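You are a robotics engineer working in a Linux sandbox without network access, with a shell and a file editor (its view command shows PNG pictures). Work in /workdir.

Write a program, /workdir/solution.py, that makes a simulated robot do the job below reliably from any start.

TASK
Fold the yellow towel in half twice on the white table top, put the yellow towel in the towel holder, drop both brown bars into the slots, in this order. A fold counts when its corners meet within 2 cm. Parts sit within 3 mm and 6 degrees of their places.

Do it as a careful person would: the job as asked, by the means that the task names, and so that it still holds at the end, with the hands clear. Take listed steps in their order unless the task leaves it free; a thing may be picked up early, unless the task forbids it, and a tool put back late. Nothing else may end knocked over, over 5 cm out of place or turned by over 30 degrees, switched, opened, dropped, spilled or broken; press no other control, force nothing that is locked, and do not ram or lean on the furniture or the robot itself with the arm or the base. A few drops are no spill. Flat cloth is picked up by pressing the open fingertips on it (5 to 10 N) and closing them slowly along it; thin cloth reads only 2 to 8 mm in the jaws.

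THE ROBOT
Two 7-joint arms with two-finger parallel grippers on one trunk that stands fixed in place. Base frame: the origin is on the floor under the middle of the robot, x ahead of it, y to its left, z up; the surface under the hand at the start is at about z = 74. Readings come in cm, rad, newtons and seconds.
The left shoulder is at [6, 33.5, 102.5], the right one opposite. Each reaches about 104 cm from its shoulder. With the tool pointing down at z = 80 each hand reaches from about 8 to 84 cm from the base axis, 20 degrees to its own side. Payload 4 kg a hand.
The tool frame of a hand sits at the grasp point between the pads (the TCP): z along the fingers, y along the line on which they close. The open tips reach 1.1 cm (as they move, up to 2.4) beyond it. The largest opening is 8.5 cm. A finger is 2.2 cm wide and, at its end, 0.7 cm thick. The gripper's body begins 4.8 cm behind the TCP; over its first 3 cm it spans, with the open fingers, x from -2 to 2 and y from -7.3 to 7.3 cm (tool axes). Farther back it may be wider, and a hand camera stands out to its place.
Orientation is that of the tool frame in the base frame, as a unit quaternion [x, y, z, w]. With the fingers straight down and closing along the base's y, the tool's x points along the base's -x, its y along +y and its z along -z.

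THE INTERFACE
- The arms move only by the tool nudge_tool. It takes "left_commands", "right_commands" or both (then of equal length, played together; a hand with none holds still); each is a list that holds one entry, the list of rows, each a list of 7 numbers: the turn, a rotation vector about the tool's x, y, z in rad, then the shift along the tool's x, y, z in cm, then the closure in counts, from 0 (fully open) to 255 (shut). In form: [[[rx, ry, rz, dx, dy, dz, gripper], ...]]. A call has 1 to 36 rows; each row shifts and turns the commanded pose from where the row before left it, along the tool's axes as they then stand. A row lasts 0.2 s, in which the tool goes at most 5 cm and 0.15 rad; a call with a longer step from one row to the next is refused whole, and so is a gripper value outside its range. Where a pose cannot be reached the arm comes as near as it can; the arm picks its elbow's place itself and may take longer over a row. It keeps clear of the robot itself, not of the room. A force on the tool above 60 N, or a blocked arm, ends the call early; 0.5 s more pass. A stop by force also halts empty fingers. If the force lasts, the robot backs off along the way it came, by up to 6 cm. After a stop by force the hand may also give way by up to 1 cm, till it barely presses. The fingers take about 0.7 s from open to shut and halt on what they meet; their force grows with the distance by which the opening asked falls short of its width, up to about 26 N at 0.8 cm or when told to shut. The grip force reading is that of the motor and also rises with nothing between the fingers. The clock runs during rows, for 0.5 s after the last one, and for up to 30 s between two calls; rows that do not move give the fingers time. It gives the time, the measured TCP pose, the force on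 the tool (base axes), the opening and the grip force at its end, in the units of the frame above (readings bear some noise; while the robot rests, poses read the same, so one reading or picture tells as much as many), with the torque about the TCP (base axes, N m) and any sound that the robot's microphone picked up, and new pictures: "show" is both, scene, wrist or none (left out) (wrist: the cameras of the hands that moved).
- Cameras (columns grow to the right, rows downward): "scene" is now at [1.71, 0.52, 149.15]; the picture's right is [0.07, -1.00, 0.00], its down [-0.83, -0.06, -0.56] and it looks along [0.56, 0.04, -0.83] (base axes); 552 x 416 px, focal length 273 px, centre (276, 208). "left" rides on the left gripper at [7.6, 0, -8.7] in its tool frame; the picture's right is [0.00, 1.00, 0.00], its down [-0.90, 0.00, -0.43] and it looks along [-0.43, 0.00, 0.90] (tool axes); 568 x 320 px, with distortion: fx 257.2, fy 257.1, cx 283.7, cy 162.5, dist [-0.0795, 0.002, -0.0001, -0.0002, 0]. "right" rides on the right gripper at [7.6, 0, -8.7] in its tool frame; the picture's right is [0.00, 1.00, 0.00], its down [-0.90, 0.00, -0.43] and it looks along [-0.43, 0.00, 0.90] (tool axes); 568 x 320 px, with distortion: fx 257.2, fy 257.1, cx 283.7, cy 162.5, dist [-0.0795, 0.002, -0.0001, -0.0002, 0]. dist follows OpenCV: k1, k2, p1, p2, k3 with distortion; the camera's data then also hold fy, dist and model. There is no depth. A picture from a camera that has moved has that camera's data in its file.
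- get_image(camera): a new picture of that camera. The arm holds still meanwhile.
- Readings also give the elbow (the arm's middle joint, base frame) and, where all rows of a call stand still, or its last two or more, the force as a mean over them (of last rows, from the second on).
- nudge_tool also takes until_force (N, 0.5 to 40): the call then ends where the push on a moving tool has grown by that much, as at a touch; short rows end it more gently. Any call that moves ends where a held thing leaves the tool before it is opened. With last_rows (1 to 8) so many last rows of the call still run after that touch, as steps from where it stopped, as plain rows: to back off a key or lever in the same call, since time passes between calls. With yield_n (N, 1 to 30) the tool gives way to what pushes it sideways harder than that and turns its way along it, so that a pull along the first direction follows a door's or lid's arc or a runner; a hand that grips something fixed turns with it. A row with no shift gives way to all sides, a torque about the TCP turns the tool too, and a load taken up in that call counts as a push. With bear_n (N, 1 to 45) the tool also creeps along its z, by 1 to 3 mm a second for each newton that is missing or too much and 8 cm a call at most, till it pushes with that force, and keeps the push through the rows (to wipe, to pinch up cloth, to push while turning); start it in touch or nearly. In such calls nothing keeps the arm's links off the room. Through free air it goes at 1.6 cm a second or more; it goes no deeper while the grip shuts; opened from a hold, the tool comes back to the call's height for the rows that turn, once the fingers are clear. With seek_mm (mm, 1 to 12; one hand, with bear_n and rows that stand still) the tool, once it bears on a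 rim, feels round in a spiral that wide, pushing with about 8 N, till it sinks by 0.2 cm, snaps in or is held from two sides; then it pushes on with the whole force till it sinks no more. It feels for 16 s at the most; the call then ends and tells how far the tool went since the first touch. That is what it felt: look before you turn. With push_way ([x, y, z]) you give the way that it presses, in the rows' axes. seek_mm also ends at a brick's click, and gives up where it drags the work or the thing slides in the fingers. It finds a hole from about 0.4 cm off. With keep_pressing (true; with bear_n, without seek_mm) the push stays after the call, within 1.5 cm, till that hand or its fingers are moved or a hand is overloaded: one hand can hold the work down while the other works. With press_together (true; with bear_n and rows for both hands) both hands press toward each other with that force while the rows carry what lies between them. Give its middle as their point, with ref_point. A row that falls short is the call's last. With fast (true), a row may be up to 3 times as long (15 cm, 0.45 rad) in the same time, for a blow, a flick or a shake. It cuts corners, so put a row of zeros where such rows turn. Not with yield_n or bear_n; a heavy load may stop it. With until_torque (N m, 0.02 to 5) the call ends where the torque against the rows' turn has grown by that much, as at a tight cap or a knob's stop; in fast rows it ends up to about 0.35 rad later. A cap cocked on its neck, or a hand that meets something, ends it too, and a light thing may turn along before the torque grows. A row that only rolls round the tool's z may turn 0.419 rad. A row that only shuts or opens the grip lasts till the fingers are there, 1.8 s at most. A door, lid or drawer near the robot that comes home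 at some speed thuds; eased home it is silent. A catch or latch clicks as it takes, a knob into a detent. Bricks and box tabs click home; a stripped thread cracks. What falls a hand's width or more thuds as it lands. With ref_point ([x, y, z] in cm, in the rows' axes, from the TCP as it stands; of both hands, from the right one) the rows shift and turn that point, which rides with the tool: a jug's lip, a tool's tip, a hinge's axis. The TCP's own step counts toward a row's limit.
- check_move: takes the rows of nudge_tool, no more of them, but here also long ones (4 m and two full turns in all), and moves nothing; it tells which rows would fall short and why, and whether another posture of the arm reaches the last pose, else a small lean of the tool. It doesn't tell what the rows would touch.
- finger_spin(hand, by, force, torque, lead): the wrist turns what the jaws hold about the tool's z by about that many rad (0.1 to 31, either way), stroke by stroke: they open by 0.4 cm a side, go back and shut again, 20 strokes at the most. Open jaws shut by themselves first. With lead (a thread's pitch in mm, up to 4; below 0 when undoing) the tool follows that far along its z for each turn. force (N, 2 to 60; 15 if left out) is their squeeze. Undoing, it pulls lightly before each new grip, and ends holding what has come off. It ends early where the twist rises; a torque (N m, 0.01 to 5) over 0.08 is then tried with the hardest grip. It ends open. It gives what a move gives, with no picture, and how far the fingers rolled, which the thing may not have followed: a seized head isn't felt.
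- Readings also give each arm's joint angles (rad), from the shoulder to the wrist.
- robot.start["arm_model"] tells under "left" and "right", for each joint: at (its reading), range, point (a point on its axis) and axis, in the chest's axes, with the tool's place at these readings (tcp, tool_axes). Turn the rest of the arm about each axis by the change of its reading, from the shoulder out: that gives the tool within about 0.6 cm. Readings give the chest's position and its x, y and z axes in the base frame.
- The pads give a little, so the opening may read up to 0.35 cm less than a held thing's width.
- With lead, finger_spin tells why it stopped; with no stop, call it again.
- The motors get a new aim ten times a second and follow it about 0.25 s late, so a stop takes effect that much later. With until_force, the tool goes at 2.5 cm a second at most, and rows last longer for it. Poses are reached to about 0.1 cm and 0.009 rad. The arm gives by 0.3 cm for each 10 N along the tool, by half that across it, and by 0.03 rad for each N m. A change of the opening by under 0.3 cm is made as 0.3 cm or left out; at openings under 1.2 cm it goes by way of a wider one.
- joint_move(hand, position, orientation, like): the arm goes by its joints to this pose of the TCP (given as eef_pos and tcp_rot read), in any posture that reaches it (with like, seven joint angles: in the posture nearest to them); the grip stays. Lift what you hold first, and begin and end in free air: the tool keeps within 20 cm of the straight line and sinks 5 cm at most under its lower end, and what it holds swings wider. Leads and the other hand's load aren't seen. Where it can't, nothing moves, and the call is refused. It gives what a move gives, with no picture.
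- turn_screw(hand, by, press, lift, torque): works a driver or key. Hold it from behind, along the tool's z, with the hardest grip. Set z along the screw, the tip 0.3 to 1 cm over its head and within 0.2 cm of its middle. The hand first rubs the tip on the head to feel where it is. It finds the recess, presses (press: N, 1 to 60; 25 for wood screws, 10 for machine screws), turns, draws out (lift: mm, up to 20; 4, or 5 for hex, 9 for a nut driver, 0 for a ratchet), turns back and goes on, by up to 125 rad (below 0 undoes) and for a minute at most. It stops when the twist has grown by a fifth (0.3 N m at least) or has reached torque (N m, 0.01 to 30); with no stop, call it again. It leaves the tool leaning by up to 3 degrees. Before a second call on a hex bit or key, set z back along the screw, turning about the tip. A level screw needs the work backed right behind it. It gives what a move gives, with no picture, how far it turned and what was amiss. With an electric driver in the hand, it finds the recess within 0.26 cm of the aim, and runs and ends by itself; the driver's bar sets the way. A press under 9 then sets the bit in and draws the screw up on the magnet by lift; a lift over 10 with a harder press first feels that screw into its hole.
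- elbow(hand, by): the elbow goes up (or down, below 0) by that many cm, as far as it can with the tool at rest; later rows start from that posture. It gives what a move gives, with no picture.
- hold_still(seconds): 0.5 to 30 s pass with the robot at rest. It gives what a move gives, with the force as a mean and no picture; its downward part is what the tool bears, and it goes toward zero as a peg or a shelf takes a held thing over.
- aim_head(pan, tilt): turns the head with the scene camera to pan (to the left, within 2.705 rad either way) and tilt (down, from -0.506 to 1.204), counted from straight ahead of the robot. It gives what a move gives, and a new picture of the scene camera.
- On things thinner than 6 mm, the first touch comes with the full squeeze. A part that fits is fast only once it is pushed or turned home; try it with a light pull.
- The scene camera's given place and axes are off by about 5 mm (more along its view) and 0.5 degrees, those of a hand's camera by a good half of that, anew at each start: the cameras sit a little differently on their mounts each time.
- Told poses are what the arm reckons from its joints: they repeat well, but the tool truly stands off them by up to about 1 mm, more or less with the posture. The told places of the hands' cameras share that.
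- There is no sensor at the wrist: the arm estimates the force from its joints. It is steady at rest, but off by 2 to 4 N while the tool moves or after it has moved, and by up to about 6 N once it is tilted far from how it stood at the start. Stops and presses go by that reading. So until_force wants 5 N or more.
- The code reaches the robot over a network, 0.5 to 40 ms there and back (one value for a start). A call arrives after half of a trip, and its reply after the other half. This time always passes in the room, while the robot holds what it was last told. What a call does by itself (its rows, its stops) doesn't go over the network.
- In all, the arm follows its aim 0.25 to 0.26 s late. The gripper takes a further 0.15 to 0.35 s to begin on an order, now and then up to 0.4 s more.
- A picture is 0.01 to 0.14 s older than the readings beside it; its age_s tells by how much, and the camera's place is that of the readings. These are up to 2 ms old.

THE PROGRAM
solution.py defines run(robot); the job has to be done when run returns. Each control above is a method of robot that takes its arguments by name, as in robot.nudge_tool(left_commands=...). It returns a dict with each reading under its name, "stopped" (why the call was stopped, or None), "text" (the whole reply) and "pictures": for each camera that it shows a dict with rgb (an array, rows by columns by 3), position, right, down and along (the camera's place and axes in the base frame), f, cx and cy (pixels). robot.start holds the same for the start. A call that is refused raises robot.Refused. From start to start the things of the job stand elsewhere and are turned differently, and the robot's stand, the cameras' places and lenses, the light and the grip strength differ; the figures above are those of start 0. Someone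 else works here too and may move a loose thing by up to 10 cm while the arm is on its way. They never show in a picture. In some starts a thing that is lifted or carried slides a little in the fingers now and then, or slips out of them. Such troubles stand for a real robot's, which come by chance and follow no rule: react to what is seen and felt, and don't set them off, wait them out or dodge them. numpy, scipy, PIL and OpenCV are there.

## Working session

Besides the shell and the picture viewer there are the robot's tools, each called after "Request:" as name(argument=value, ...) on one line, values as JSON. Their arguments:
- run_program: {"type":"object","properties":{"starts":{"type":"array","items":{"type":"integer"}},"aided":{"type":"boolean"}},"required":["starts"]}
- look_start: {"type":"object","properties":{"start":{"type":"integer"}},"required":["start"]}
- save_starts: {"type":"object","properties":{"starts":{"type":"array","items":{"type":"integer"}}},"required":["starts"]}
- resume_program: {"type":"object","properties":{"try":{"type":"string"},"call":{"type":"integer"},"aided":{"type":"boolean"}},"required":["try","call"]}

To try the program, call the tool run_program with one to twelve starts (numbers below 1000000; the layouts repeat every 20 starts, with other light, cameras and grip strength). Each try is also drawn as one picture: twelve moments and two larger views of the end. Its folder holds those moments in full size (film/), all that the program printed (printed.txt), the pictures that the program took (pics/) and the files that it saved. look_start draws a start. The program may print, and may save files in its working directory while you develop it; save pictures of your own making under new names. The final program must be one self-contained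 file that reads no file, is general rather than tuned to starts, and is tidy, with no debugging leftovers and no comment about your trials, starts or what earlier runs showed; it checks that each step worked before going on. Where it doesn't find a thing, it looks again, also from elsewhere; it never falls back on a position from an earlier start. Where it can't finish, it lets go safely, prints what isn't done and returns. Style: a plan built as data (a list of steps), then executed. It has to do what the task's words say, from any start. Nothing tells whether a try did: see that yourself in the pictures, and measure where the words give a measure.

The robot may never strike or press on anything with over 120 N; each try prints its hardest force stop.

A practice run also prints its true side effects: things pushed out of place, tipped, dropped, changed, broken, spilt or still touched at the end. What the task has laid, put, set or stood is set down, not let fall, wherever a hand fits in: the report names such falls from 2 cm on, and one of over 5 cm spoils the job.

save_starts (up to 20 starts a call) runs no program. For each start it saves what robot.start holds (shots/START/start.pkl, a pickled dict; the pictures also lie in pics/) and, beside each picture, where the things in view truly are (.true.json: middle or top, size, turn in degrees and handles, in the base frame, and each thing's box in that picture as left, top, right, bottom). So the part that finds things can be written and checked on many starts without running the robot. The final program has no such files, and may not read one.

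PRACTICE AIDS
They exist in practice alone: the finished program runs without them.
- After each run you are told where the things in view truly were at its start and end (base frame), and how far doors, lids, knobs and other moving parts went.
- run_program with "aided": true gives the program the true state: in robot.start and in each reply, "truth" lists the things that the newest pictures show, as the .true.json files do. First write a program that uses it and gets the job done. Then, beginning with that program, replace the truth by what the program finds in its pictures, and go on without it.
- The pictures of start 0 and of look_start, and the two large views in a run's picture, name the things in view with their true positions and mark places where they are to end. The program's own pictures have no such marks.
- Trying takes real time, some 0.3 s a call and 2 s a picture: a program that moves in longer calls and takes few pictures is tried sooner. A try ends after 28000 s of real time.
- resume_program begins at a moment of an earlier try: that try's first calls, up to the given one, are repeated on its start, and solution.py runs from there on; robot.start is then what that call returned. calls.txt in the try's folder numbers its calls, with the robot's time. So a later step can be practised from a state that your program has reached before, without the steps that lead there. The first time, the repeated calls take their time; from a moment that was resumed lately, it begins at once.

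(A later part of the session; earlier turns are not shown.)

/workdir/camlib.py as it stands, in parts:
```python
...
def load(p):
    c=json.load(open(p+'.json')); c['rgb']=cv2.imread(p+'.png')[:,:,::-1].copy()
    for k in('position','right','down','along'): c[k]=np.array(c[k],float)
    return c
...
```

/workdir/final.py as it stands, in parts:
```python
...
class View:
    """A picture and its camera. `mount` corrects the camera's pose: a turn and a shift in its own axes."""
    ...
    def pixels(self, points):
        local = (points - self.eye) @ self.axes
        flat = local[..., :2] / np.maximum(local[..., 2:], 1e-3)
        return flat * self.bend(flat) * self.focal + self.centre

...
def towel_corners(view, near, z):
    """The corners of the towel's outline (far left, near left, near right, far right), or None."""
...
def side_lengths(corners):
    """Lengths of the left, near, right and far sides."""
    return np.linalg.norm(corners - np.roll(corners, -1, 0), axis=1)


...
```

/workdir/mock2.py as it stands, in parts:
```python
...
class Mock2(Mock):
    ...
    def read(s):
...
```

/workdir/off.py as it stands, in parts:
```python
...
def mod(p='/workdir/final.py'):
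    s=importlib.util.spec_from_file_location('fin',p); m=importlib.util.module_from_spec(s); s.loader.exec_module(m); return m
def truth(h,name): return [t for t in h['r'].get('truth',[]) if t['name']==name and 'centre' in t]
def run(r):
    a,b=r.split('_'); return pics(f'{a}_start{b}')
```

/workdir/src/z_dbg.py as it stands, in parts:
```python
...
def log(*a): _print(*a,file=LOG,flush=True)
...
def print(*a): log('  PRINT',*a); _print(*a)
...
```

```bash
cd /workdir && cat src/e_job.py
```

```text
# ---------------------------------------------------------------- what is known of the table

CALIBRATION_LOOKS = [(-7, -6, 19, 30), (0, -6, 15, 90), (7, -3, 19, 180), (8, -28, 21, 180)]


class Job:
    """The robot and the latest knowledge of where things are."""

    def __init__(self, robot):
        self.rig = Rig(robot)
        self.holder = None      # its Place
        self.bench = None       # a free spot on the table that both hands reach
        self.towel = None       # its middle
        self.filled = set()     # the sides, 1 (far) or -1 (near), whose slots hold a bar
        self.astray = []        # Places of bars that lie on the holder outside the slots

    def near_holder(self, dx, dy, z):
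        return at(self.holder.middle + turn(Z * self.holder.angle) @ [dx, dy, 0], z)

    def park_right(self):
        self.rig.seat("right", np.array([36.0, -58.0, 100.0]), -QUARTER)

    def park_left(self):
        self.rig.seat("left", np.array([38.0, 24.0, 112.0]), QUARTER)

    def scene_views(self):
        """The scene camera's picture, then more of them with the arms out of the way and the head turned."""
        yield self.rig.look("scene")
        self.park_right()
        self.park_left()
        for pan in (0.45, -0.45, 0.0):
            self.rig.robot.aim_head(pan=pan, tilt=1.0)
            yield self.rig.look("scene")

    def let_go(self):
        """Lowers what the hands hold, opens them and lifts them clear."""
        rig = self.rig
        holding = [hand for hand in HANDS if 0.12 < rig.gap(hand) < BAR_WIDTH + 0.6]
        if holding:
            rig.shift(holding, Z * (TABLE + 0.6 - min(rig.tip(hand)[2] for hand in holding)), 0, 1.0, until_force=7)
            rig.fingers(holding, [2.6, 4.0])
        for hand in HANDS:
            if rig.tip(hand)[2] < TABLE + 17:
                rig.fingers([hand], [4.0])
                rig.shift([hand], Z * (TABLE + 18 - rig.tip(hand)[2]), 4.0)


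def look_at_holder(job):
    """Measures the holder's place from above, searching for it if need be; returns the view."""
    def guesses():
        if job.holder:
            yield job.holder
        yield from filter(None, (spot_holder(view, (50, 25), 25) for view in job.scene_views()))

    for job.holder in guesses():
        for height in (18, 24):
            job.rig.seat("left", job.near_holder(0, -7, TABLE + height), job.holder.angle + QUARTER)
            view = job.rig.look("left")
            if place := measure_holder(view, job.holder):
                job.holder = place
                return view
    raise Trouble("the holder was not found")


def surveyed(job):
    return job.bench is not None


def survey(job):
    """Finds the holder and calibrates the left hand's camera on it."""
    rig = job.rig
    job.park_right()
    look_at_holder(job)
    views = []
    for dx, dy, height, yaw in CALIBRATION_LOOKS:
        rig.move({"left": tip_pose("left", job.near_holder(dx, dy, TABLE + height), np.radians(yaw), OPEN)})
        views.append(rig.look("left"))
    place, mount = fit_holder(views, job.holder, calibrate=True)
    require(place and (abs(mount) < 5 * MOUNT_PLAY).all(), "the looks at the holder do not agree")
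    job.holder, rig.mounts["left"] = place, mount
    job.bench = at(place.middle + [np.clip(50 - place.middle[0], -1.5, 7), -30.5, 0], TABLE)


# ---------------------------------------------------------------- the towel

class Grip(namedtuple("Grip", "spans yaws")):
    """Both hands on one line across the towel, at `spans` from its middle, jaws square to the line."""

    def tips(self, line):
        return {hand: line.middle + span * way(line.angle) for hand, span in zip(HANDS, self.spans)}

    def poses(self, line, z, gap=0.0, tilts=(0, 0), toward=X, level=False):
        return {hand: tip_pose(hand, at(tip, z), line.angle + yaw, gap, np.cross(Z, toward) * np.radians(tilt), level)
                for (hand, tip), yaw, tilt in zip(self.tips(line).items(), self.yaws, tilts)}


# How a hanging towel is laid: its size along the way, how far it hangs from the fingertips, the runs before and
# after it unrolls, and the hands' tilts at the beginning and at the end.
Lay = namedtuple("Lay", "length hang lead drag tilts_first tilts_last")

FIRST_GRIP = Grip((13.1, -13.1), (np.pi, -np.pi))
SECOND_GRIP = Grip((8.6, -8.6), (np.pi, 0.0))
CARRY_GRIP = Grip((8.6, -8.6), (np.pi, 0.0))
FIRST_LAY = Lay(TOWEL_LENGTH / 2, 19.1, 4.5, 3.5, (0, 0), (10, 10))
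SECOND_LAY = Lay(TOWEL_WIDTH / 2, 13.1, 4.5, 3.5, (0, 0), (10, 10))
HOLDER_LAY = Lay(TOWEL_WIDTH / 2, 11.25, 3.5, 1.0, (15, 38), (0, 20))
TOWEL_SIZES = [(TOWEL_WIDTH, TOWEL_LENGTH), (TOWEL_LENGTH / 2, TOWEL_WIDTH), (TOWEL_LENGTH / 2, TOWEL_WIDTH / 2)]
CLOTH_PRESS = 7
FIRST_GAP, FIRST_SHIFT = 4.6, -0.2
SECOND_GAP, SECOND_SHIFT, HEM_INSET = 4.9, 0.15, 2.05
SPINE_INSET, SPINE_REACH = 4.3, 5.2


def measure_towel(job, folds):
    """The corners of the towel's outline, seen from above; searches for it if need be."""
    def guesses():
        for _ in range(0 if job.towel is None else 3):
            yield job.towel
        for view in job.scene_views():
            if (found := spot_towel(view)) is not None:
                yield found
                yield job.towel

    rig = job.rig
    for guess in guesses():
        rig.seat("right", at(guess - [9, 28, 0], TABLE + 21), 0.0 if folds else -np.pi)
        rig.seat("left", at(guess + [TOWEL_SIZES[folds][0] / 2 - 5, 3, 0], TABLE + 21), np.pi, swivel=SWIVEL_OUT)
        view = rig.look("left")
        corners = towel_corners(view, guess, TABLE + 0.2 * (1 + folds))
        found = spot_towel(view) if corners is None else corners.mean(0)
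        job.towel = guess if found is None else found
        if corners is not None and apart(guess, job.towel) < 4:
            return corners
    raise Trouble("the towel's outline was not seen")


def has_size(corners, folds, tolerance):
    return (abs(side_lengths(corners) - np.tile(TOWEL_SIZES[folds], 2)) < tolerance).all()


def folded(job, folds):
    return has_size(measure_towel(job, folds), folds, 1.6)


def hover(job, poses, corners):
    job.rig.move(poses)
    require(cloth_areas(job.rig.look("left"), corners, 2.0)[1] < 12, "the towel has been moved")


def require_cloth(rig):
    require(all(rig.gap(hand) > 0.1 for hand in HANDS), "a hand does not hold the towel")


def finish_pinch(rig):
    """Eases the press, so that the table's friction does not keep the fingers from shutting."""
    eased_off = {hand: (pose := rig.pose(hand, 0))._replace(point=pose.point + Z * 0.1) for hand in HANDS}
    rig.follow([eased_off] * 5)
    require_cloth(rig)


def pinch(job, grip, line, corners, gap):
    """Presses the open fingertips on the cloth to either side of a line and shuts them along it."""
    rig = job.rig
    hover(job, grip.poses(line, TABLE + 10, gap, level=True), corners)
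    rig.move(grip.poses(line, TABLE + 1, gap, level=True), 2.0)
    rig.fingers(HANDS, [gap] * 8, bear_n=CLOTH_PRESS)
    rig.fingers(HANDS, [*blend(gap, 1.0, steps(5)), 0], bear_n=CLOTH_PRESS)
    finish_pinch(rig)


def pinch_spine(job, grip, line, corners, reach):
    """Pinches the folded edge: one fingertip rests on the cloth at `line`, the other sweeps the edge up to it."""
    rig = job.rig
    inward = way(line.angle + QUARTER)
    upright = grip.poses(line, TABLE, level=True)

    def poses(z, gap):
        result = {}
        for hand, tip in grip.tips(line).items():
            axes = turn(np.cross(inward, Z) * np.arcsin(0.25 / (gap + 0.7))) @ upright[hand].axes
            jaws = axes[:, 1] * np.sign(axes[:, 1] @ inward)
            result[hand] = Pose(at(tip, z) - jaws * gap / 2 - axes[:, 2] * tip_depth(gap), axes, gap)
        return result

    hover(job, poses(TABLE + 10, reach), corners)
    rig.move(poses(TABLE + 1.3, reach), 2.0)
    rig.fingers(HANDS, [reach] * 8, bear_n=CLOTH_PRESS)
    offsets = {hand: rig.pose(hand, None).point - pose.point for hand, pose in poses(TABLE, reach).items()}
    gaps = list(np.linspace(reach, 1.3, 12))
    # The fingers lag a row behind their orders, so each row's pose is that for the opening before.
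    rig.follow([{hand: Pose(p.point + offsets[hand], p.axes, order) for hand, p in poses(TABLE, gap).items()}
                for gap, order in zip(gaps + [1.0] * 3, gaps[1:] + [0] * 4)], bear_n=CLOTH_PRESS)
    finish_pinch(rig)


def lift(rig, grip, line, height):
    """Lifts the pinched towel till it hangs free; returns the line that the fingertips are on."""
    rig.follow([grip.poses(line, TABLE + 0.2 + height * share) for share in steps(10)])
    require_cloth(rig)
    return Place(at(line.middle, TABLE + 0.2 + height), line.angle)


def lay_path(lay, goal, toward):
    """Fingertip places that land the hanging towel's hem, unroll the rest from there and pull it straight."""
    low = 0.75
    runs = np.cumsum([0, lay.lead, 1.05 * (lay.hang - 0.8 - low), lay.drag])
    heights = [lay.hang + 2.2, lay.hang - 0.8, low, low]
    start = goal + toward * (lay.hang - lay.length / 2 - runs[-1])
    return [(start + toward * run + Z * np.interp(run, runs, heights), run / runs[-1])
            for run in np.unique(np.r_[np.linspace(0, runs[-1], int(runs[-1] / 0.9)), runs].round(3))]


def swing(rig, grip, line, goal, tilts_from, tilts_to, toward):
    """Carries the hanging towel, at its height, to another line."""
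    z = line.middle[2]
    rig.follow([grip.poses(Place(blend(line.middle, goal.middle, s), blend(line.angle, goal.angle, s)), z,
                           tilts=blend(np.array(tilts_from), np.array(tilts_to), s), toward=toward) for s in eased(18)])
    require_cloth(rig)
    return Place(at(goal.middle, z), goal.angle)


def lay_down(rig, grip, line, lay, goal, toward):
    """Carries the hanging towel on and lays it flat, with its middle at the goal and its fold foremost."""
    path = lay_path(lay, goal, toward)
    line = swing(rig, grip, line, Place(path[0][0], heading(toward) + QUARTER), lay.tilts_first, lay.tilts_first, toward)
    first, last = np.array(lay.tilts_first), np.array(lay.tilts_last)
    lead_in = [(blend(line.middle, path[0][0], share), 0) for share in steps(4)]
    rig.follow([grip.poses(Place(point, line.angle), point[2], tilts=blend(first, last, share ** 2), toward=toward)
                for point, share in lead_in + path])
    rig.fingers(HANDS, [1.9, 3.8])
    rig.shift(HANDS, Z * 10, 3.8)


def fold(job, grip, line, lay, goal, toward):
    """Lifts the towel by its pinched middle, so that the halves hang together, and lays them down."""
    job.towel = goal
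    lay_down(job.rig, grip, lift(job.rig, grip, line, lay.hang + 4.7), lay, goal, toward)


def fold_once(job):
    far_left, near_left, near_right, far_right = corners = measure_towel(job, 0)
    require(has_size(corners, 0, 9), "the towel does not lie spread out")
    angle = heading(far_left - near_left + far_right - near_right)
    line = Place(job.towel + way(angle + QUARTER) * FIRST_SHIFT, angle)
    pinch(job, FIRST_GRIP, line, corners, FIRST_GAP)
    fold(job, FIRST_GRIP, line, FIRST_LAY, job.bench, X)


def fold_twice(job):
    _, near_left, near_right, _ = corners = measure_towel(job, 1)
    require(has_size(corners, 1, 5), "the towel does not lie folded once")
    angle = heading(near_left - near_right) - QUARTER
    line = Place((near_left + near_right) / 2 + way(angle) * (HEM_INSET - SECOND_GRIP.spans[1])
                 + way(angle + QUARTER) * SECOND_SHIFT, angle)
    pinch(job, SECOND_GRIP, line, corners, SECOND_GAP)
    fold(job, SECOND_GRIP, line, SECOND_LAY, job.bench + Y * 1.5, -Y)


def stowed(job):
    if apart(job.towel, job.holder.middle) > HOLDER_SIZE[1] / 2:
        return False
    job.park_right()
    view = look_at_holder(job)
    rim = np.array([job.near_holder(x * HOLDER_SIZE[0] / 2, y * HOLDER_SIZE[1] / 2, HOLDER_RIM)
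                    for x, y in ((1, 1), (-1, 1), (-1, -1), (1, -1))])
    within, beyond = cloth_areas(view, rim, 0.0)
    return within > np.prod(TOWEL_SIZES[2]) / 3 and beyond < 5


def stow_towel(job):
    rig, grip, lay = job.rig, CARRY_GRIP, HOLDER_LAY
    _, _, near_right, far_right = corners = measure_towel(job, 2)
    require(has_size(corners, 2, 5) and apart(job.towel, job.holder.middle) > 19, "the towel does not lie folded on the table")
    angle = heading(far_right - near_right)
    line = Place(near_right + way(angle) * (HEM_INSET - grip.spans[1]) + way(angle + QUARTER) * SPINE_INSET, angle)
    pinch_spine(job, grip, line, corners, SPINE_REACH)
    line = lift(rig, grip, Place(line.middle - way(angle + QUARTER) * 0.5, angle), 18.8)
    halfway = Place(blend(line.middle, job.holder.middle, 0.6), job.holder.angle)
    line = swing(rig, grip, line, halfway, (0, 0), lay.tilts_first, -Y)
    rig.raise_elbow("left")
    for _ in range(3):
        line = swing(rig, grip, line, job.holder, lay.tilts_first, lay.tilts_first, -Y)
        was, job.holder = job.holder, measure_holder(rig.look("left"), job.holder) or job.holder
        if apart(was.middle, job.holder.middle) < 2:
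            break
    job.towel = job.holder.middle
    lay_down(rig, grip, line, lay, job.near_holder(0, 0.3, HOLDER_FLOOR), way(job.holder.angle - QUARTER))


# ---------------------------------------------------------------- the bars

BAR_OPENING = 4.2
BAR_GRIP_HEIGHT = 0.4       # of the fingertips over the bar's underside
TABLE_CLEARANCE = 3.2       # of a carried bar's underside
SLOT_CLEARANCE = SLOT_TOP - SLOT_BOTTOM + 1.6
SIDES = (1, -1)
LEFT_REACH = 62             # from the shoulder, with the hand upright
HANDOVER_YAW = {"left": np.pi, "right": 0.0}
HANDOVER_BACK = 3.5


def bar_pose(hand, bar, rise, gap, back=0.0, aside=0.0):
    """The hand across a bar, `rise` over the height of the grip and `back` from its middle toward the camera."""
    tip = bar.middle + turn(Z * bar.angle) @ [-back, aside, BAR_GRIP_HEIGHT + rise]
    return {hand: tip_pose(hand, tip, bar.angle, gap, level=True)}


def slot_place(job, side):
    return Place(job.near_holder(side * SLOT_OFFSET, 0, SLOT_BOTTOM), job.holder.angle + QUARTER)


def bar_ends(bar):
    along = way(bar.angle) * np.cos(bar.slope) + Z * np.sin(bar.slope)
    return bar.middle + np.outer([1, -1], along) * BAR_LENGTH / 2


def in_slot(job, bar, side):
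    slot = slot_place(job, side)
    errors = (bar_ends(bar) - slot.middle) @ turn(Z * slot.angle)
    return (abs(errors[:, 1:]) < [0.6, 1.1]).all() and abs(errors[:, 0].mean()) < 1.2


def locate_bar(job, hand, bar):
    """Measures the bar that lies about here; returns its place and whether it lies on its side."""
    rig = job.rig
    lowest = np.radians(15 if hand == "left" else -172)
    bar = bar._replace(angle=lowest + (bar.angle - lowest) % np.pi)
    rig.seat(hand, at(bar.middle - way(bar.angle) * 6.5, TABLE + 19), bar.angle)
    for _ in range(4):
        views = []
        for aside in (np.copysign(5, (SHOULDER[hand] - bar.middle) @ way(bar.angle + QUARTER)), 0):
            rig.move(bar_pose(hand, bar, 11, OPEN, back=6.5, aside=aside))
            views.append(rig.look(hand))
        was, (bar, rolled) = bar, measure_bar(views[1], views[0], bar.middle)
        require(abs(bar.middle[2] - TABLE - 4) < 6, "what was seen is no bar")
        if np.linalg.norm(was.middle - bar.middle) < 1.5 and way(was.angle) @ way(bar.angle) > 0.995:
            return (Place(at(bar.middle, TABLE), bar.angle) if lies_flat(bar) else bar), rolled
    raise Trouble("the bar does not lie still")


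def bars_seated(job, count):
    """Looks which slots hold a bar, and notes any bar that lies on the holder outside them."""
    guesses = spot_bars(look_at_holder(job), at(job.holder.middle, SLOT_BOTTOM), 12)
    bars = [locate_bar(job, "left", guess)[0] for guess in guesses]
    job.filled = {side for side in SIDES for bar in bars if in_slot(job, bar, side)}
    job.astray = [bar for bar in bars if not any(in_slot(job, bar, side) for side in SIDES)]
    return len(job.filled) >= count


def nearer_hand(bar):
    return "left" if apart(bar.middle, SHOULDER["left"]) < LEFT_REACH or bar.middle[1] > 0 else "right"


def find_loose_bar(job):
    """The hand for the next bar, the bar's place, and whether it lies on its side."""
    def guesses():
        while job.astray:
            yield job.astray.pop()
        for view in job.scene_views():
            seated = [view.on_plane(view.pixels(slot_place(job, side).middle), TABLE) for side in job.filled]
            for bar in sorted(spot_bars(view, job.bench - Y * 15, 42), key=lambda bar: -bar.middle[1]):
                if all(apart(bar.middle, other) > 5 for other in seated):
                    yield bar

    for guess in guesses():
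        hand = nearer_hand(guess)
        if hand == "left":
            job.park_right()
        try:
            bar, rolled = locate_bar(job, hand, guess)
        except (Trouble, job.rig.robot.Refused):
            continue
        if not any(in_slot(job, bar, side) for side in SIDES):
            return hand, bar, rolled
    raise Trouble("no loose bar was found")


def require_bar(rig, hand):
    require(abs(rig.gap(hand) - BAR_WIDTH) < 0.5, "the bar is not in the fingers")


def settle(rig, goal):
    """Goes to a pose and takes out what error is left."""
    rig.move(goal, 2.0)
    rig.move(goal)


def close_on_bar(rig, hand):
    rig.fingers([hand], [3.0, 2.2, 0, 0])
    require_bar(rig, hand)


def take_bar(job, hand, bar, height, back=0.0):
    """Grips a bar and lifts its underside to a height; returns how far back of its middle it is held."""
    rig = job.rig
    settle(rig, bar_pose(hand, bar, 3, BAR_OPENING, back))
    rig.move(bar_pose(hand, bar, 0, BAR_OPENING, back), 0.5, until_force=10)
    require(rig.tip(hand)[2] < bar.middle[2] + BAR_HEIGHT - 0.7, "the fingers met something")
    close_on_bar(rig, hand)
    held = (bar.middle - rig.tip(hand)) @ way(bar.angle)
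    rig.shift([hand], Z * (height - bar.middle[2]), 0)
    require_bar(rig, hand)
    return held


def set_bar_down(job, hand, goal, back):
    rig = job.rig
    rig.move(bar_pose(hand, goal, TABLE_CLEARANCE, 0, back), 2.0)
    require_bar(rig, hand)
    rig.move(bar_pose(hand, goal, 0.05, 0, back), 0.4, until_force=7)
    rig.fingers([hand], [2.6, BAR_OPENING])
    rig.shift([hand], Z * 14, BAR_OPENING, 2.5)
    job.park_right()
    return goal


def lies_flat(bar):
    return (bar_ends(bar)[:, 2] < TABLE + 1.1).all()


def bring_to_bench(job, hand, bar):
    """Sets a bar down where the left hand reaches it; returns that place."""
    goal = Place(job.bench, np.copysign(QUARTER, SHOULDER[hand][1]))
    droop = abs(np.sin(bar.slope)) * BAR_LENGTH / 2
    height = TABLE + TABLE_CLEARANCE if lies_flat(bar) else max(bar.middle[2], SLOT_TOP) + droop + 1.5
    held = take_bar(job, hand, bar, height)
    job.rig.move(bar_pose(hand, goal, height - TABLE, 0, held), 2.0)
    return set_bar_down(job, hand, goal, held)


def roll_upright(job, giver, bar):
    """Passes a bar that lies on its side to the other hand, the two at a right angle, and sets it on the bench."""
    rig, taker = job.rig, "left" if giver == "right" else "right"
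    places = {hand: Place(job.bench, yaw) for hand, yaw in HANDOVER_YAW.items()}
    axis = job.bench + Z * (TABLE_CLEARANCE + BAR_HEIGHT / 2)

    def leaning(hand, away, gap):
        point, axes, _ = bar_pose(hand, places[hand], TABLE_CLEARANCE + away, gap, HANDOVER_BACK)[hand]
        roll = turn(-X * np.copysign(QUARTER / 2, SHOULDER[hand][1]))
        return {hand: Pose(axis + roll @ (point - axis), roll @ axes, gap)}

    take_bar(job, giver, bar, TABLE + TABLE_CLEARANCE, HANDOVER_BACK)
    rig.move(bar_pose(giver, places[giver], TABLE_CLEARANCE, 0, HANDOVER_BACK), 2.0)
    rig.move(leaning(giver, 0, 0), 2.0)
    rig.seat(taker, at(job.bench + Y * np.copysign(28, SHOULDER[taker][1]), TABLE + 24), HANDOVER_YAW[taker])
    require_bar(rig, giver)
    rig.move(leaning(taker, 9, BAR_OPENING))
    rig.move(leaning(taker, 0, BAR_OPENING), 1.0, until_force=10)
    close_on_bar(rig, taker)
    rig.fingers([giver], [2.6, BAR_OPENING])
    rig.move(leaning(giver, 24, BAR_OPENING), 2.5)
    return set_bar_down(job, taker, places[taker], HANDOVER_BACK)


def line_up(job, side, held):
    """Holds the bar over its slots, following the holder if that has been moved."""
    rig = job.rig
    for _ in range(5):
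        settle(rig, bar_pose("left", slot_place(job, side), SLOT_CLEARANCE, 0, back=held))
        require_bar(rig, "left")
        place, _ = fit_holder([rig.look("left")], job.holder)
        if place is None:
            rig.move(bar_pose("left", slot_place(job, 0), 13, 0, back=7), 2.0)
            place = measure_holder(rig.look("left"), job.holder)
            require(place, "the holder is not where it was seen")
        was, job.holder = job.holder, place
        if apart(was.middle, place.middle) < 0.5:
            return
    raise Trouble("the holder does not stand still")


def slot_bar(job):
    rig, side = job.rig, max(set(SIDES) - job.filled)
    hand, bar, rolled = find_loose_bar(job)
    for _ in range(3):
        if hand == "left" and lies_flat(bar) and not rolled:
            break
        guess = (roll_upright if rolled and lies_flat(bar) else bring_to_bench)(job, hand, bar)
        hand, (bar, rolled) = "left", locate_bar(job, "left", guess)
    require(lies_flat(bar) and not rolled, "the bar does not lie upright on the table")
    held = take_bar(job, "left", bar, SLOT_BOTTOM + SLOT_CLEARANCE)
    line_up(job, side, held)
    settle(rig, bar_pose("left", slot_place(job, side), SLOT_CLEARANCE - 0.8, 0, back=held))
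    rig.move(bar_pose("left", slot_place(job, side), 0, 0, back=held), 0.25, until_force=5)
    require_bar(rig, "left")
    if rig.tip("left")[2] > SLOT_BOTTOM + BAR_GRIP_HEIGHT + 0.7:
        rig.fingers(["left"], [0] * 3, bear_n=8, seek_mm=4)
    rig.fingers(["left"], [2.6, BAR_OPENING])
    rig.shift(["left"], Z * 10, BAR_OPENING)


def hands_clear(job):
    return all(job.rig.tip(hand)[2] > TABLE + 24 for hand in HANDS)


def clear_hands(job):
    job.park_right()
    job.park_left()
```

```bash
cd /workdir && cat src/f_plan.py src/z_dbg.py src/x3.py src/x2.py build.sh off.py t17.py show.py
```

```text
# ---------------------------------------------------------------- the plan

# A step's action is repeated till its check passes, `tries` times at the most.
Step = namedtuple("Step", "name action check tries")

PLAN = [
    Step("find the holder", survey, surveyed, 4),
    Step("fold the towel in half", fold_once, partial(folded, folds=1), 3),
    Step("fold the towel in half again", fold_twice, partial(folded, folds=2), 3),
    Step("put the towel in the holder", stow_towel, stowed, 3),
    Step("set one bar into its slots", slot_bar, partial(bars_seated, count=1), 10),
    Step("set the other bar into its slots", slot_bar, partial(bars_seated, count=2), 10),
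    Step("take the hands away", clear_hands, hands_clear, 2),
]


def guarded(job, name, action):
    """Runs an action; if it gets into trouble, says so and frees the hands."""
    troubles = (Trouble, job.rig.robot.Refused)
    try:
        return action(job)
    except troubles as trouble:
        print(f"{name}: {trouble}")
    with suppress(*troubles):
        job.let_go()
    return None


def attempt(job, step):
    for _ in range(step.tries):
        guarded(job, step.name, step.action)
        if guarded(job, step.name, step.check):
            return True
    return False


def run(robot):
    job = Job(robot)
    for index, step in enumerate(PLAN):
        if not attempt(job, step):
            guarded(job, "take the hands away", clear_hands)
            print("Not done:", "; ".join(later.name for later in PLAN[index:-1]))
            return
    print("Done.")

# ---- debug wrapper
import pickle, sys, traceback
LOG=open('log.txt','w'); HIST=[]; TR={}; NP=[0]; TAG=['']
def log(*a): _print(*a,file=LOG,flush=True)
def f2(v,n=2): return str(np.round(np.array(v,float),n).tolist()).replace(' ','')
class Spy:
    def __init__(s,r): s.r=r; s.start=r.start; s.Refused=r.Refused; s.n=0; s.note(r.start)
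    def note(s,r):
        if r.get('pictures') and r.get('truth'):
            seen={}
            for t in r['truth']:
                if 'centre' in t: seen.setdefault(t['name'],{})[tuple(t['centre'])]=t
            TR.update({k:list(v.values()) for k,v in seen.items()})
    def __getattr__(s,name):
        def call(**k):
            r=getattr(s.r,name)(**k); s.n+=1; s.note(r)
            HIST.append(dict(n=s.n,tag=TAG[0],name=name,kw={a:b for a,b in k.items()},r={a:b for a,b in r.items() if a!='pictures'},pic={c:{a:b for a,b in p.items() if a!='rgb'} for c,p in (r.get('pictures') or {}).items()}))
            if r.get('stopped'): log('   #%d STOP'%s.n,r['stopped'][:110])
            for l in r.get('text','').split('\n'):
                if 'out of reach' in l: log('   #%d'%s.n,l[:150])
            return r
        return call
def wrap(name,after):
    f=globals()[name]
    def g(*a,**k):
        r=f(*a,**k)
        try: after(r,*a,**k)
        except Exception as e: log('   dbg error',name,repr(e))
        return r
    globals()[name]=g
def spread():
    c=np.array(TR['yellow towel'][0]['own_corners']); return c,np.linalg.norm(c[:,None]-c[None],axis=2)
def _towel(r,job,*a):
    c,d=spread(); o=np.array(TR['yellow towel'][0]['corners'])
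    log(' #%d towel'%SPY.n,'sides',f2(side_lengths(r),1),'mid-err',f2((r.mean(0)-o.mean(0))[:2],1),'own',f2(c[[3,2,1]]-c[0],1),'F1 %.1f %.1f M %.1f'%(d[0,3],d[1,2],d.max()),'top',TR['yellow towel'][0]['top_z'])
def _holder(r,job,*a):
    t=TR['towel holder'][0]; r=job.holder
    log(' #%d holder'%SPY.n,f2((r.middle-t['centre'])[:2]),'%.2f'%np.degrees(r.angle),t['yaw'],f2(t['centre'][:2],1))
def _bar(r,job,hand,g):
    b,rolled=r; t=min(TR['holder bar'],key=lambda t:apart(t['centre'],b.middle))
    log(' #%d bar'%SPY.n,hand,f2(np.array(t['centre'])-at(job.holder.middle,0),1),'err',f2(b.middle+Z-t['centre']),'%.1f'%((np.degrees(b.angle)-t['yaw']+90)%180-90),'slope %.0f'%np.degrees(b.slope),'tilt',t['tilt'],'ROLLED'*int(rolled))
def _cloth(r,rig):
    rig.robot.get_image(camera='right'); log('   #%d gaps'%SPY.n,rig.gap('left'),rig.gap('right'),rig.state['left_grasp_force'],rig.state['right_grasp_force'])
def _stowed(r,job):
    c,d=spread(); log(' #%d stowed'%SPY.n,r,'M %.1f'%d.max(),'mid',f2((np.array(TR['yellow towel'][0]['centre'])-TR['towel holder'][0]['centre'])[:2],1),'top',TR['yellow towel'][0]['top_z'])
def _hang(r,rig,*a):
    rig.robot.get_image(camera='right'); c,d=spread(); log('   #%d hang'%SPY.n,f2(c[[3,2,1]]-c[0],1),'gaps',rig.gap('left'),rig.gap('right'))
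wrap('lift',_hang)
wrap('measure_towel',_towel); wrap('look_at_holder',_holder); wrap('line_up',_holder); wrap('locate_bar',_bar); wrap('finish_pinch',_cloth); wrap('stowed',_stowed)
PLAN=[s._replace(check=stowed) if s.name.startswith('put') else s for s in PLAN]
_run=run; _attempt=attempt
def attempt(job,step):
    TAG[0]=step.name; log('#%d t=%.0f'%(SPY.n,job.rig.state['t']),step.name); ok=_attempt(job,step)
    if step.action is survey and ok: m=job.rig.mounts['left']; log('  mount',f2(np.degrees(m[:3])),f2(m[3:])); _holder(0,job)
    pickle.dump(HIST,open('hist.pkl','wb')); return ok
_print=print
def print(*a): log('  PRINT',*a); _print(*a)
def run(robot):
    global SPY
    SPY=Spy(robot)
    try: _run(SPY)
    except Exception: log(traceback.format_exc()); raise
    finally:
        pickle.dump(HIST,open('hist.pkl','wb'))
        try:
            r=Rig(robot); r.state=robot.hold_still(seconds=0.5); r.seat('right',np.array([10,-65.,105]),-QUARTER); r.seat('left',np.array([15,15.,110]),QUARTER)
            robot.aim_head(pan=-2.0,tilt=-0.4); robot.get_image(camera='right'); robot.get_image(camera='left')
        except Exception as e: log('end',e)
LAYS={(60.0,-1.5):0,(43.3,-4.2):1,(40.0,-1.5):2,(60.8,4.1):3,(45.0,-6.5):4,(50.0,3.5):5,(50.0,-1.5):6,(53.7,-10.5):7,(49.3,-10.2):10,(55.0,3.5):12,(55.0,-1.2):14,(51.5,-7.7):19,(53.8,6.5):15,(55.0,-1.5):11}
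VAR={0:(3.4,-0.2,3.4,0.15),1:(3.4,0.2,4.0,0.15),2:(3.4,-0.6,4.5,0.15),3:(4.0,-0.2,3.4,0.55),5:(4.0,0.2,4.0,0.55),6:(4.0,-0.6,4.5,0.55),
     7:(4.3,-0.2,3.4,-0.25),10:(4.3,0.2,4.0,-0.25),12:(4.3,-0.6,4.5,-0.25),14:(4.6,-0.3,4.0,0.15),15:(4.6,-0.3,4.5,0.15),19:(4.6,-0.3,4.9,0.15)}
PLAN=[s._replace(tries=1 if i else 2) for i,s in enumerate(PLAN[:4])]+PLAN[-1:]
def folded(job,folds): return has_size(measure_towel(job,folds),folds,4)
PLAN[1]=PLAN[1]._replace(check=partial(folded,folds=1)); PLAN[2]=PLAN[2]._replace(check=partial(folded,folds=2))
_run2=run
def run(robot):
    global FIRST_GAP,FIRST_SHIFT,SECOND_GAP,SECOND_SHIFT
    t=[t for t in robot.start['truth'] if t['name']=='yellow towel'][0]
    FIRST_GAP,FIRST_SHIFT,SECOND_GAP,SECOND_SHIFT=v=VAR[LAYS[min(LAYS,key=lambda k:apart(k,t['centre']))]]; log('VAR',v)
    _run2(robot)
ARM={'left': {'at': [-0.35378, 0.54158, -0.9238, 1.56591, 0.44698, 1.25856, 2.50106], 'range': [[-3.05433, 3.05433], [-2.19911, 2.19911], [-3.05433, 3.05433], [0.03491, 2.53073], [-3.05433, 3.05433], [-2.04204, 2.04204], [-3.05433, 3.05433]], 'point': [[6.0, 33.0, -12.84], [5.81, 33.5, 0.0], [15.77, 37.86, 18.03], [25.67, 41.1, 36.32], [41.3, 28.74, 30.19], [49.38, 22.7, 26.94], [49.37, 22.68, 10.2]], 'axis': [[0.0, 0.0, -1.0], [-0.3464, 0.9381, 0.0], [0.4836, 0.1786, 0.8569], [0.4326, 0.8023, -0.4114], [0.7633, -0.5687, -0.3065], [0.5975, 0.8019, 0.0], [0.0006, -0.0004, -1.0]], 'slides': [False, False, False, False, False, False, False], 'tcp': [49.38, 22.68, -4.01], 'tool_axes': [[-1.0, -0.0002, -0.0006], [-0.0002, 1.0, -0.0004], [0.0006, -0.0004, -1.0]]}, 'right': {'at': [0.01676, 0.36111, -0.65991, 1.47323, 0.22218, 1.3816, 2.45498], 'range': [[-3.05433, 3.05433], [-2.19911, 2.19911], [-3.05433, 3.05433], [0.03491, 2.53073], [-3.05433, 3.05433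], [-2.04204, 2.04204], [-3.05433, 3.05433]], 'point': [[6.0, -33.0, -12.84], [6.01, -33.54, 0.0], [13.45, -34.05, 19.68], [20.51, -33.43, 39.5], [35.97, -19.95, 35.74], [44.01, -13.33, 33.77], [44.01, -13.31, 17.02]], 'axis': [[0.0, 0.0, 1.0], [-0.0168, 0.9999, 0.0], [-0.3533, -0.0059, -0.9355], [-0.5867, 0.7803, 0.2166], [-0.7596, -0.6229, 0.1868], [-0.6341, 0.7733, 0.0002], [-0.0008, -0.0009, 1.0]], 'slides': [False, False, False, False, False, False, False], 'tcp': [44.02, -13.29, 2.82], 'tool_axes': [[-1.0, -0.0001, -0.0008], [-0.0001, 1.0, 0.0009], [0.0008, 0.0009, -1.0]]}}
CHEST=[-0.01, 0.02, 102.47]
def resumed(robot):
    global SPY
    robot.start.setdefault('arm_model',ARM); robot.start.setdefault('chest position',CHEST)
    SPY=Spy(robot); return Job(SPY)

def bars(tag,cam='left'):
    SPY.get_image(camera=cam); log(SPY.n,tag,[(t['centre'],t['tilt'],t['yaw']) for t in TR['holder bar'] if t['centre'][1]<30])
_cl=close_on_bar
def close_on_bar(rig,hand):
    _cl(rig,hand); log('   closed',hand,rig.gap(hand),rig.state['left_force'],rig.state['right_force'])
    if rig.tip(hand)[2]>76: SPY.get_image(camera='scene'); log('   ',[(t['centre'],t['tilt'],t['yaw']) for t in TR['holder bar'] if t['centre'][1]<30])
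def run(robot):
    job=resumed(robot); rig=job.rig
    job.holder=Place(np.array([54.0,40.3,74]),0.01); job.bench=np.array([52.5,10,74.]); rig.mounts['left']=np.r_[np.radians([-0.05,0.29,-0.15]),0.08,-0.19,0.08]
    guess=Place(np.array([53.1,-6,74.]),0.)
    for hand in ['left','left','right','right','left','right']:
      try:
        if hand=='right': job.park_left()
        else: job.park_right()
        bar,rolled=locate_bar(job,hand,guess)
        guess=Place(job.bench,0)
        roll_upright(job,hand,bar); bars('done '+hand)
      except (Trouble,robot.Refused) as e:
        log('trouble',e); job.let_go(); bars('lost'); t=[t for t in TR['holder bar'] if t['centre'][1]<30][0]; guess=Place(at(t['centre'],74),np.radians(t['yaw']))
    pickle.dump(HIST,open('hist.pkl','wb'))
    job.park_left(); rig.seat('right',np.array([15,-70.,105]),-QUARTER); SPY.get_image(camera='right'); SPY.get_image(camera='left'); SPY.aim_head(pan=2.0,tilt=-0.4)
#!/bin/bash
cd /workdir; cat src/a_base.py src/b_view.py src/c_find.py src/d_rig.py src/e_job.py src/f_plan.py > final.py
if [ "$1" = final ]; then cp final.py solution.py; else cat final.py src/z_dbg.py $1 > solution.py; fi
import sys,numpy as np,cv2,json,importlib.util
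from pic import pics
from camlib import load
def mod(p='/workdir/final.py'):
    s=importlib.util.spec_from_file_location('fin',p); m=importlib.util.module_from_spec(s); s.loader.exec_module(m); return m
def truth(h,name): return [t for t in h['r'].get('truth',[]) if t['name']==name and 'centre' in t]
def run(r):
    a,b=r.split('_'); return pics(f'{a}_start{b}')
import sys,pickle,glob,numpy as np
from t14 import tw,tip
def M(e): return np.linalg.norm(e[:,None]-e[None],axis=2).max()
def f(v): return '['+' '.join('%.1f'%x for x in v)+']'
for run in sys.argv[1:]:
  for d in sorted(glob.glob(f'runs/{run}_start*'),key=lambda d:int(d.split('start')[1])):
    H=pickle.load(open(d+'/hist.pkl','rb')); print(d[5:],open(d+'/log.txt').readline().strip())
    for i,h in enumerate(H):
        k=h['kw']
        if not(k.get('bear_n') and 'left_commands' in k and 'right_commands' in k): continue
        g=[r[6] for r in k['left_commands'][0]]
        if not(g[-1]>250 and g[0]<250): continue
        c=[tw(x['r']) for x in H[:i] if x['pic'] and tw(x['r']) is not None][-1]
        E=[tw(x['r']) for x in H[i:] if x['pic'] and tw(x['r']) is not None]
        R0,R=H[i-1]['r'],H[i+1]['r']; p,_=tip(R0,'right'); q,_=tip(R0,'left'); u=(q-p)*[1,1,0]; u/=np.linalg.norm(u); n=np.cross([0,0,1],u)
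        laid=([e for e in E[1:] if e[:,2].max()<76.5]+[E[0]])[0]; gg='g%.2f/%.2f'%(R['left_finger_gap'],R['right_finger_gap'])
        take=abs((c-p)@n)-abs((E[0]-p)@n)
        if 'again' in h['tag']:
            s='F2 lat R %5.2f/%5.2f L %5.2f in %.1f/%.1f'%((p-(c[0]+c[1])/2)@n,(p-(c[2]+c[3])/2)@n,(q-(c[0]+c[1])/2)@n,(p-(c[0]+c[1])/2)@u,(p-(c[2]+c[3])/2)@u)
            out='y '+f((laid[[3,2,1]]-laid[0])[:,1])+' x '+f((laid[[3,2,1]]-laid[0])[:,0])+' M %.1f'%M(laid)
        elif 'fold' in h['tag']:
            s='F1 lat R %5.2f L %5.2f in %.1f %.1f'%((p-(c[1]+c[2])/2)@n,(q-(c[0]+c[3])/2)@n,(p-(c[1]+c[2])/2)@u,-(q-(c[0]+c[3])/2)@u)
            out='far '+f((laid[3]-laid[0])[:2])+' near '+f((laid[2]-laid[1])[:2])+' skew %.1f'%(laid[1,0]-laid[0,0])
        else:
            s='T  in %s len %s'%(f((p-c)@u),f(abs((c-p)@n)-R0['right_finger_gap']/2)); out='y '+f((laid[[3,2,1]]-laid[0])[:,1])+' x '+f((laid[[3,2,1]]-laid[0])[:,0])+' M %.1f'%M(laid)
        print('   ',s,gg,'take',f(take),out)
# show.py cols scale run:call ...   (picture at or just before that call)
import sys,cv2,numpy as np
from pic import pics
cols=int(sys.argv[1]); sc=float(sys.argv[2]); ims=[]
for a in sys.argv[3:]:
    run,n,*crop=a.split(':'); r,s=run.split('_'); H,P=pics(f'{r}_start{s}'); k=max(x for x in P if x<=int(n)); f=list(P[k]['file'].values())[0]
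    im=cv2.imread(f+'.png')
    if crop: x0,y0,x1,y1=map(int,crop[0].split(',')); im=im[y0:y1,x0:x1]
    im=cv2.resize(im,None,fx=sc,fy=sc,interpolation=cv2.INTER_CUBIC if sc>1 else cv2.INTER_AREA); cv2.putText(im,f'{run}:{k}',(3,14),0,0.5,(0,0,255),1); ims.append(im)
h=max(i.shape[0] for i in ims); w=max(i.shape[1] for i in ims); M=np.zeros((-(-len(ims)//cols)*h,cols*w,3),np.uint8)
for k,i in enumerate(ims): M[k//cols*h:k//cols*h+i.shape[0],k%cols*w:k%cols*w+i.shape[1]]=i
cv2.imwrite('/workdir/v/a.png',M)
```

```bash
cd /workdir && ls runs | tr '\n' ' ' && cat pic.py camlib.py t14.py | head -80 && cat runs/020_start1/log.txt && nproc
```

```text
002_start0 003_start0 004_start11 004_start12 004_start5 004_start6 005_start11 005_start12 005_start5 005_start6 006_start0 006_start10 007_start5 008_start11 008_start4 008_start5 008_start6 009_start0 009_start1 009_start10 009_start12 009_start14 009_start19 009_start2 009_start3 009_start4 009_start5 009_start6 009_start7 010_start11 010_start12 010_start14 010_start15 010_start5 010_start6 011_start0 011_start1 011_start10 011_start11 011_start12 011_start14 011_start15 011_start19 011_start3 011_start5 011_start6 011_start7 012_start0 012_start1 012_start10 012_start11 012_start12 012_start14 012_start15 012_start19 012_start3 012_start5 012_start6 012_start7 013_start0 013_start1 013_start10 013_start11 013_start12 013_start14 013_start15 013_start19 013_start3 013_start5 013_start6 013_start7 014_start0 014_start10 014_start13 014_start14 014_start16 014_start17 014_start18 014_start19 014_start2 014_start3 014_start5 014_start7 015_start0 015_start10 015_start13 015_start14 015_start16 015_start17 015_start18 015_start19 015_start2 015_start3 015_start5 015_start7 016_start3 017_start3 018_start3 019_start3 020_start0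 020_start1 020_start10 020_start12 020_start14 020_start15 020_start19 020_start2 020_start3 020_start5 020_start6 020_start7 import pickle,glob,sys
def pics(run):
    """call number -> {camera: path without extension}"""
    H=pickle.load(open(f'/workdir/runs/{run}/hist.pkl','rb')); out={}; F=sorted(set(f.split('/')[-1][:3] for f in glob.glob(f'/workdir/runs/{run}/pics/*.png')))
    W=[h for h in H if h['pic']]
    assert 0<=len(F)-1-len(W)<=3,(len(W),len(F))
    for h,f in zip(W,F[1:]): h['file']={c:f'/workdir/runs/{run}/pics/{f}_{c}' for c in h['pic']}; out[h['n']]=h
    return H,out
import numpy as np, cv2, json
def load(p):
    c=json.load(open(p+'.json')); c['rgb']=cv2.imread(p+'.png')[:,:,::-1].copy()
    for k in('position','right','down','along'): c[k]=np.array(c[k],float)
    return c
def project(c,P):
    P=np.asarray(P,float); d=P-c['position']
    z=d@c['along']; x=d@c['right']/z; y=d@c['down']/z
    if 'dist' in c:
        k1,k2,p1,p2,k3=c['dist']; r2=x*x+y*y; s=1+k1*r2+k2*r2**2+k3*r2**3
        x,y=x*s+2*p1*x*y+p2*(r2+2*x*x), y*s+p1*(r2+2*y*y)+2*p2*x*y
    return np.stack([c['f']*x+c['cx'],c.get('fy',c['f'])*y+c['cy']],-1)
def ray(c,uv):
    uv=np.asarray(uv,float).reshape(-1,1,2)
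    K=np.array([[c['f'],0,c['cx']],[0,c.get('fy',c['f']),c['cy']],[0,0,1]])
    n=cv2.undistortPointsIter(uv,K,np.array(c.get('dist',np.zeros(5)),float),None,None,(3,30,1e-9)).reshape(-1,2)
    return n[:,:1]*c['right']+n[:,1:]*c['down']+c['along']
def back(c,uv,val,ax=2):
    r=ray(c,uv); return c['position']+r*((val-c['position'][ax])/r[:,ax])[:,None]
def rectify(c,o,u,v,nu,nv,res):
    a,b=np.meshgrid(np.arange(nu)*res,np.arange(nv)*res)
    P=np.array(o)+a[...,None]*np.array(u)+b[...,None]*np.array(v)
    m=project(c,P).astype(np.float32)
    return cv2.remap(c['rgb'],m[...,0],m[...,1],cv2.INTER_CUBIC)
import sys,pickle,glob,numpy as np
from scipy.spatial.transform import Rotation as Ro
def tw(R):
    t=[t for t in (R.get('truth') or []) if t['name']=='yellow towel' and 'own_corners' in t]
    return np.array(t[0]['own_corners']) if t else None
def depth(g): return 2.4-5.715*(1-np.sqrt(1-(g/11.43-0.1045)**2))
def tip(R,hand):
    M=Ro.from_quat(R[hand+'_tcp_rot']).as_matrix(); return np.array(R[hand+'_eef_pos'])+M[:,2]*depth(R[hand+'_finger_gap']),M
def row(d,c,R,e):
    u=np.cross(c[0]-c[1]+c[3]-c[2],[0,0,1]); u[2]=0; u/=np.linalg.norm(u); n=np.cross([0,0,1],u)
    s=d[5:].ljust(12); top,bot=(c[0]+c[1])/2,(c[2]+c[3])/2
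    p,M=tip(R,'right'); q,_=tip(R,'left')
    s+=' R lat top %5.2f bot %5.2f in top %.1f bot %.1f g%.2f | L lat %5.2f in %.1f g%.2f'%((p-top)@n,(p-bot)@n,(p-top)@u,(p-bot)@u,R['right_finger_gap'],(q-top)@n,(q-top)@u,R['left_finger_gap'])
    D=np.linalg.norm(e[:,None]-e[None],axis=2)
    s+=' | F1 %.1f %.1f => y(c3,c2,c1) %s M %.1f'%(np.linalg.norm(c[0]-c[3]),np.linalg.norm(c[1]-c[2]),np.round((e[[3,2,1]]-e[0])[:,1],1),D.max())
    print(s)
for run in (sys.argv[1:] if __name__=="__main__" else []):
  for d in sorted(glob.glob(f'runs/{run}_start*'),key=lambda d:int(d.split('start')[1])):
    try: H=pickle.load(open(d+'/hist.pkl','rb'))
    except Exception as e: continue
    if isinstance(H[0],tuple):
        i=[k for k,h in enumerate(H) if h[0]=='closed']
        if len(i)<2: continue
        i=i[1]; e=[h[1] for h in H[i:] if h[0]=='F2 up']
        if e: row(d,tw(H[i-1][1]),H[i][1],tw(e[0]))
        continue
    for i,h in enumerate(H):
        k=h.get('kw',{}); R=h['r']
        if k.get('bear_n') and 'left_commands' in k and 'right_commands' in k and ('again' in h.get('tag','') or 'twice' in h.get('tag','') or 'second' in h.get('tag','')):
            g=[r[6] for r in k['left_commands'][0]]
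            if g[-1]>250 and g[0]<250:
                c=[tw(x['r']) for x in H[:i] if tw(x['r']) is not None and x.get('pic')][-1]
                e=[tw(x['r']) for x in H[i+6:] if tw(x['r']) is not None and x.get('pic')]
                e=[x for x in e if x[:,2].max()<76]
                row(d,c,R,e[0]); break
VAR (3.4, 0.2, 4.0, 0.15)
#0 t=0 find the holder
 #6 holder [-0.22,1.44] -0.01 -90.0 [39.0,30.5]
  mount [-0.16,-0.09,-0.23] [-0.18,0.15,0.18]
 #18 holder [0.01,0.07] 0.11 -90.0 [39.0,30.5]
#18 t=24 fold the towel in half
 #28 towel sides [29.3,37.1,29.9,43.9] mid-err [0.1,-0.7] own [[2.6,-41.6,0.0],[-26.6,-43.2,0.0],[-29.2,-1.9,0.0]] F1 41.7 41.4 M 50.9 top 75.0
   #36 gaps 0.28 0.25 28.7 14.0
   #38 hang [[-5.2,-2.6,-3.0],[-33.9,-8.0,0.9],[-29.0,-5.2,-3.6]] gaps 0.2 0.25
 #48 towel sides [19.8,35.5,22.2,30.1] mid-err [-0.4,-1.4] own [[-2.3,-5.6,0.0],[1.7,-35.0,0.0],[-3.4,-29.8,0.0]] F1 6.1 7.3 M 35.0 top 75.4
  PRINT Not done: fold the towel in half; fold the towel in half again; put the towel in the holder
2
```

```bash
cd /workdir && cat > t18.py <<'E'
# towel outline check offline: all measure_towel pictures
import sys,re,glob,numpy as np,cv2,pickle
from off import *
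m=mod()
def cases(runs):
    for r in runs:
        for d in sorted(glob.glob(f'runs/{r}_start*'),key=lambda d:int(d.split('start')[1])):
            L=open(d+'/log.txt').read(); mt=re.search(r'mount (\[.*?\]) (\[.*?\])',L)
            if not mt: continue
            mount=np.r_[np.radians(eval(mt[1])),eval(mt[2])]; name=r+'_'+d.split('start')[1]; H,P=run(name)
            for n in re.findall(r'#(\d+) towel',L):
                h=P[int(n)]; t=truth(h,'yellow towel')[0]
                c=np.array(t['own_corners']); s=np.linalg.norm(c[:,None]-c[None],axis=2)
                folds=0 if s[0,3]>30 else 1 if s[0,1]>20 else 2
                yield name,int(n),m.View(load(h['file']['left']),mount),t,folds
if __name__=='__main__':
    ims=[]
    for name,n,v,t,folds in cases(sys.argv[2:]):
        if folds!=int(sys.argv[1]): continue
        c=np.array(t['own_corners']); o=m.towel_corners(v,np.array(t['centre']),74.2+0.2*folds)
        if o is None: print(name,n,None); continue
        print(name,n,np.round(m.side_lengths(o),1),np.round((o-c)[:,:2],1).tolist())
        im=v.picture['rgb'][:,:,::-1].copy(); cv2.polylines(im,[np.int32(v.pixels(np.concatenate([np.linspace(a,b,10) for a,b in zip(o,np.roll(o,-1,0))])+[0,0,.2]))],True,(0,0,255),1); cv2.putText(im,name,(3,14),0,0.5,(0,0,255),1); ims.append(im)
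    ims=ims[:12]; ims+=[ims[0]*0]*(-len(ims)%3)
    cv2.imwrite('v/a.png',np.vstack([np.hstack(ims[i:i+3]) for i in range(0,len(ims),3)]))
E
python3 t18.py 0 020 015
```

```text
020_0 24 [28.6 42.4 29.8 41.6] [[-0.3, 0.0], [0.3, 0.5], [-0.5, -0.4], [0.0, 0.2]]
020_1 28 [29.3 37.1 30.  43.9] [[-0.4, 2.1], [0.8, -4.6], [-0.4, -0.4], [0.4, -0.1]]
020_2 24 [28.4 42.  30.3 42. ] [[-0.2, 0.2], [0.7, 0.1], [-0.8, -0.4], [0.2, -0.2]]
020_3 24 [28.7 41.8 29.5 41.9] [[-0.2, 0.1], [0.4, 0.1], [0.2, -0.3], [0.3, -0.1]]
020_5 24 [28.9 39.6 30.2 42.6] [[-0.3, 0.8], [0.4, -2.4], [-0.6, -0.6], [0.3, -0.1]]
020_6 24 [29.3 37.  30.1 43.3] [[-0.2, 1.5], [0.4, -4.9], [-0.6, -0.4], [0.2, -0.1]]
020_7 24 [28.5 42.2 29.9 41.8] [[-0.2, 0.1], [0.6, 0.5], [-0.2, -0.2], [0.4, -0.0]]
020_10 24 [28.5 42.1 30.2 41.8] [[-0.4, -0.0], [0.3, 0.2], [-0.7, -0.6], [0.1, -0.1]]
020_14 24 [28.5 42.  30.1 41.9] [[-0.3, 0.1], [0.6, 0.1], [-0.7, -0.3], [0.1, -0.2]]
020_15 24 [28.5 43.2 30.1 43.2] [[-0.2, 1.5], [0.6, 1.5], [-0.6, -0.3], [0.2, 0.0]]
020_19 24 [28.9 41.8 29.1 41.8] [[-0.2, 0.1], [0.3, 0.2], [0.6, -0.3], [0.4, 0.0]]
015_2 24 [28.3 41.9 30.2 41.9] [[-0.2, 0.2], [0.7, 0.2], [-0.7, -0.3], [0.2, -0.0]]
015_3 24 [28.8 41.8 29.4 41.9] [[-0.2, 0.0], [0.3, 0.0], [0.2, -0.4], [0.4, -0.1]]
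015_7 24 [28.5 42.1 30.  41.8] [[-0.1, 0.1], [0.6, 0.4], [-0.2, -0.2], [0.4, -0.0]]
015_7 51 [29.1 33.7 29.9 37.7] [[0.7, 0.2], [1.7, 0.4], [0.4, -0.6], [0.7, 0.0]]
015_7 55 [29.3 34.1 29.9 37.6] [[0.8, 0.1], [1.6, 0.5], [0.3, -0.8], [0.6, 0.0]]
015_14 24 [28.5 42.1 30.1 41.9] [[-0.3, 0.1], [0.5, 0.1], [-0.7, -0.4], [0.2, -0.2]]
015_16 24 [28.3 42.  30.  41.8] [[-0.2, 0.1], [0.8, 0.5], [-0.5, -0.2], [0.3, -0.0]]
015_18 24 [28.5 41.9 29.9 41.8] [[-0.2, 0.1], [0.6, 0.1], [-0.3, -0.4], [0.3, -0.0]]
```

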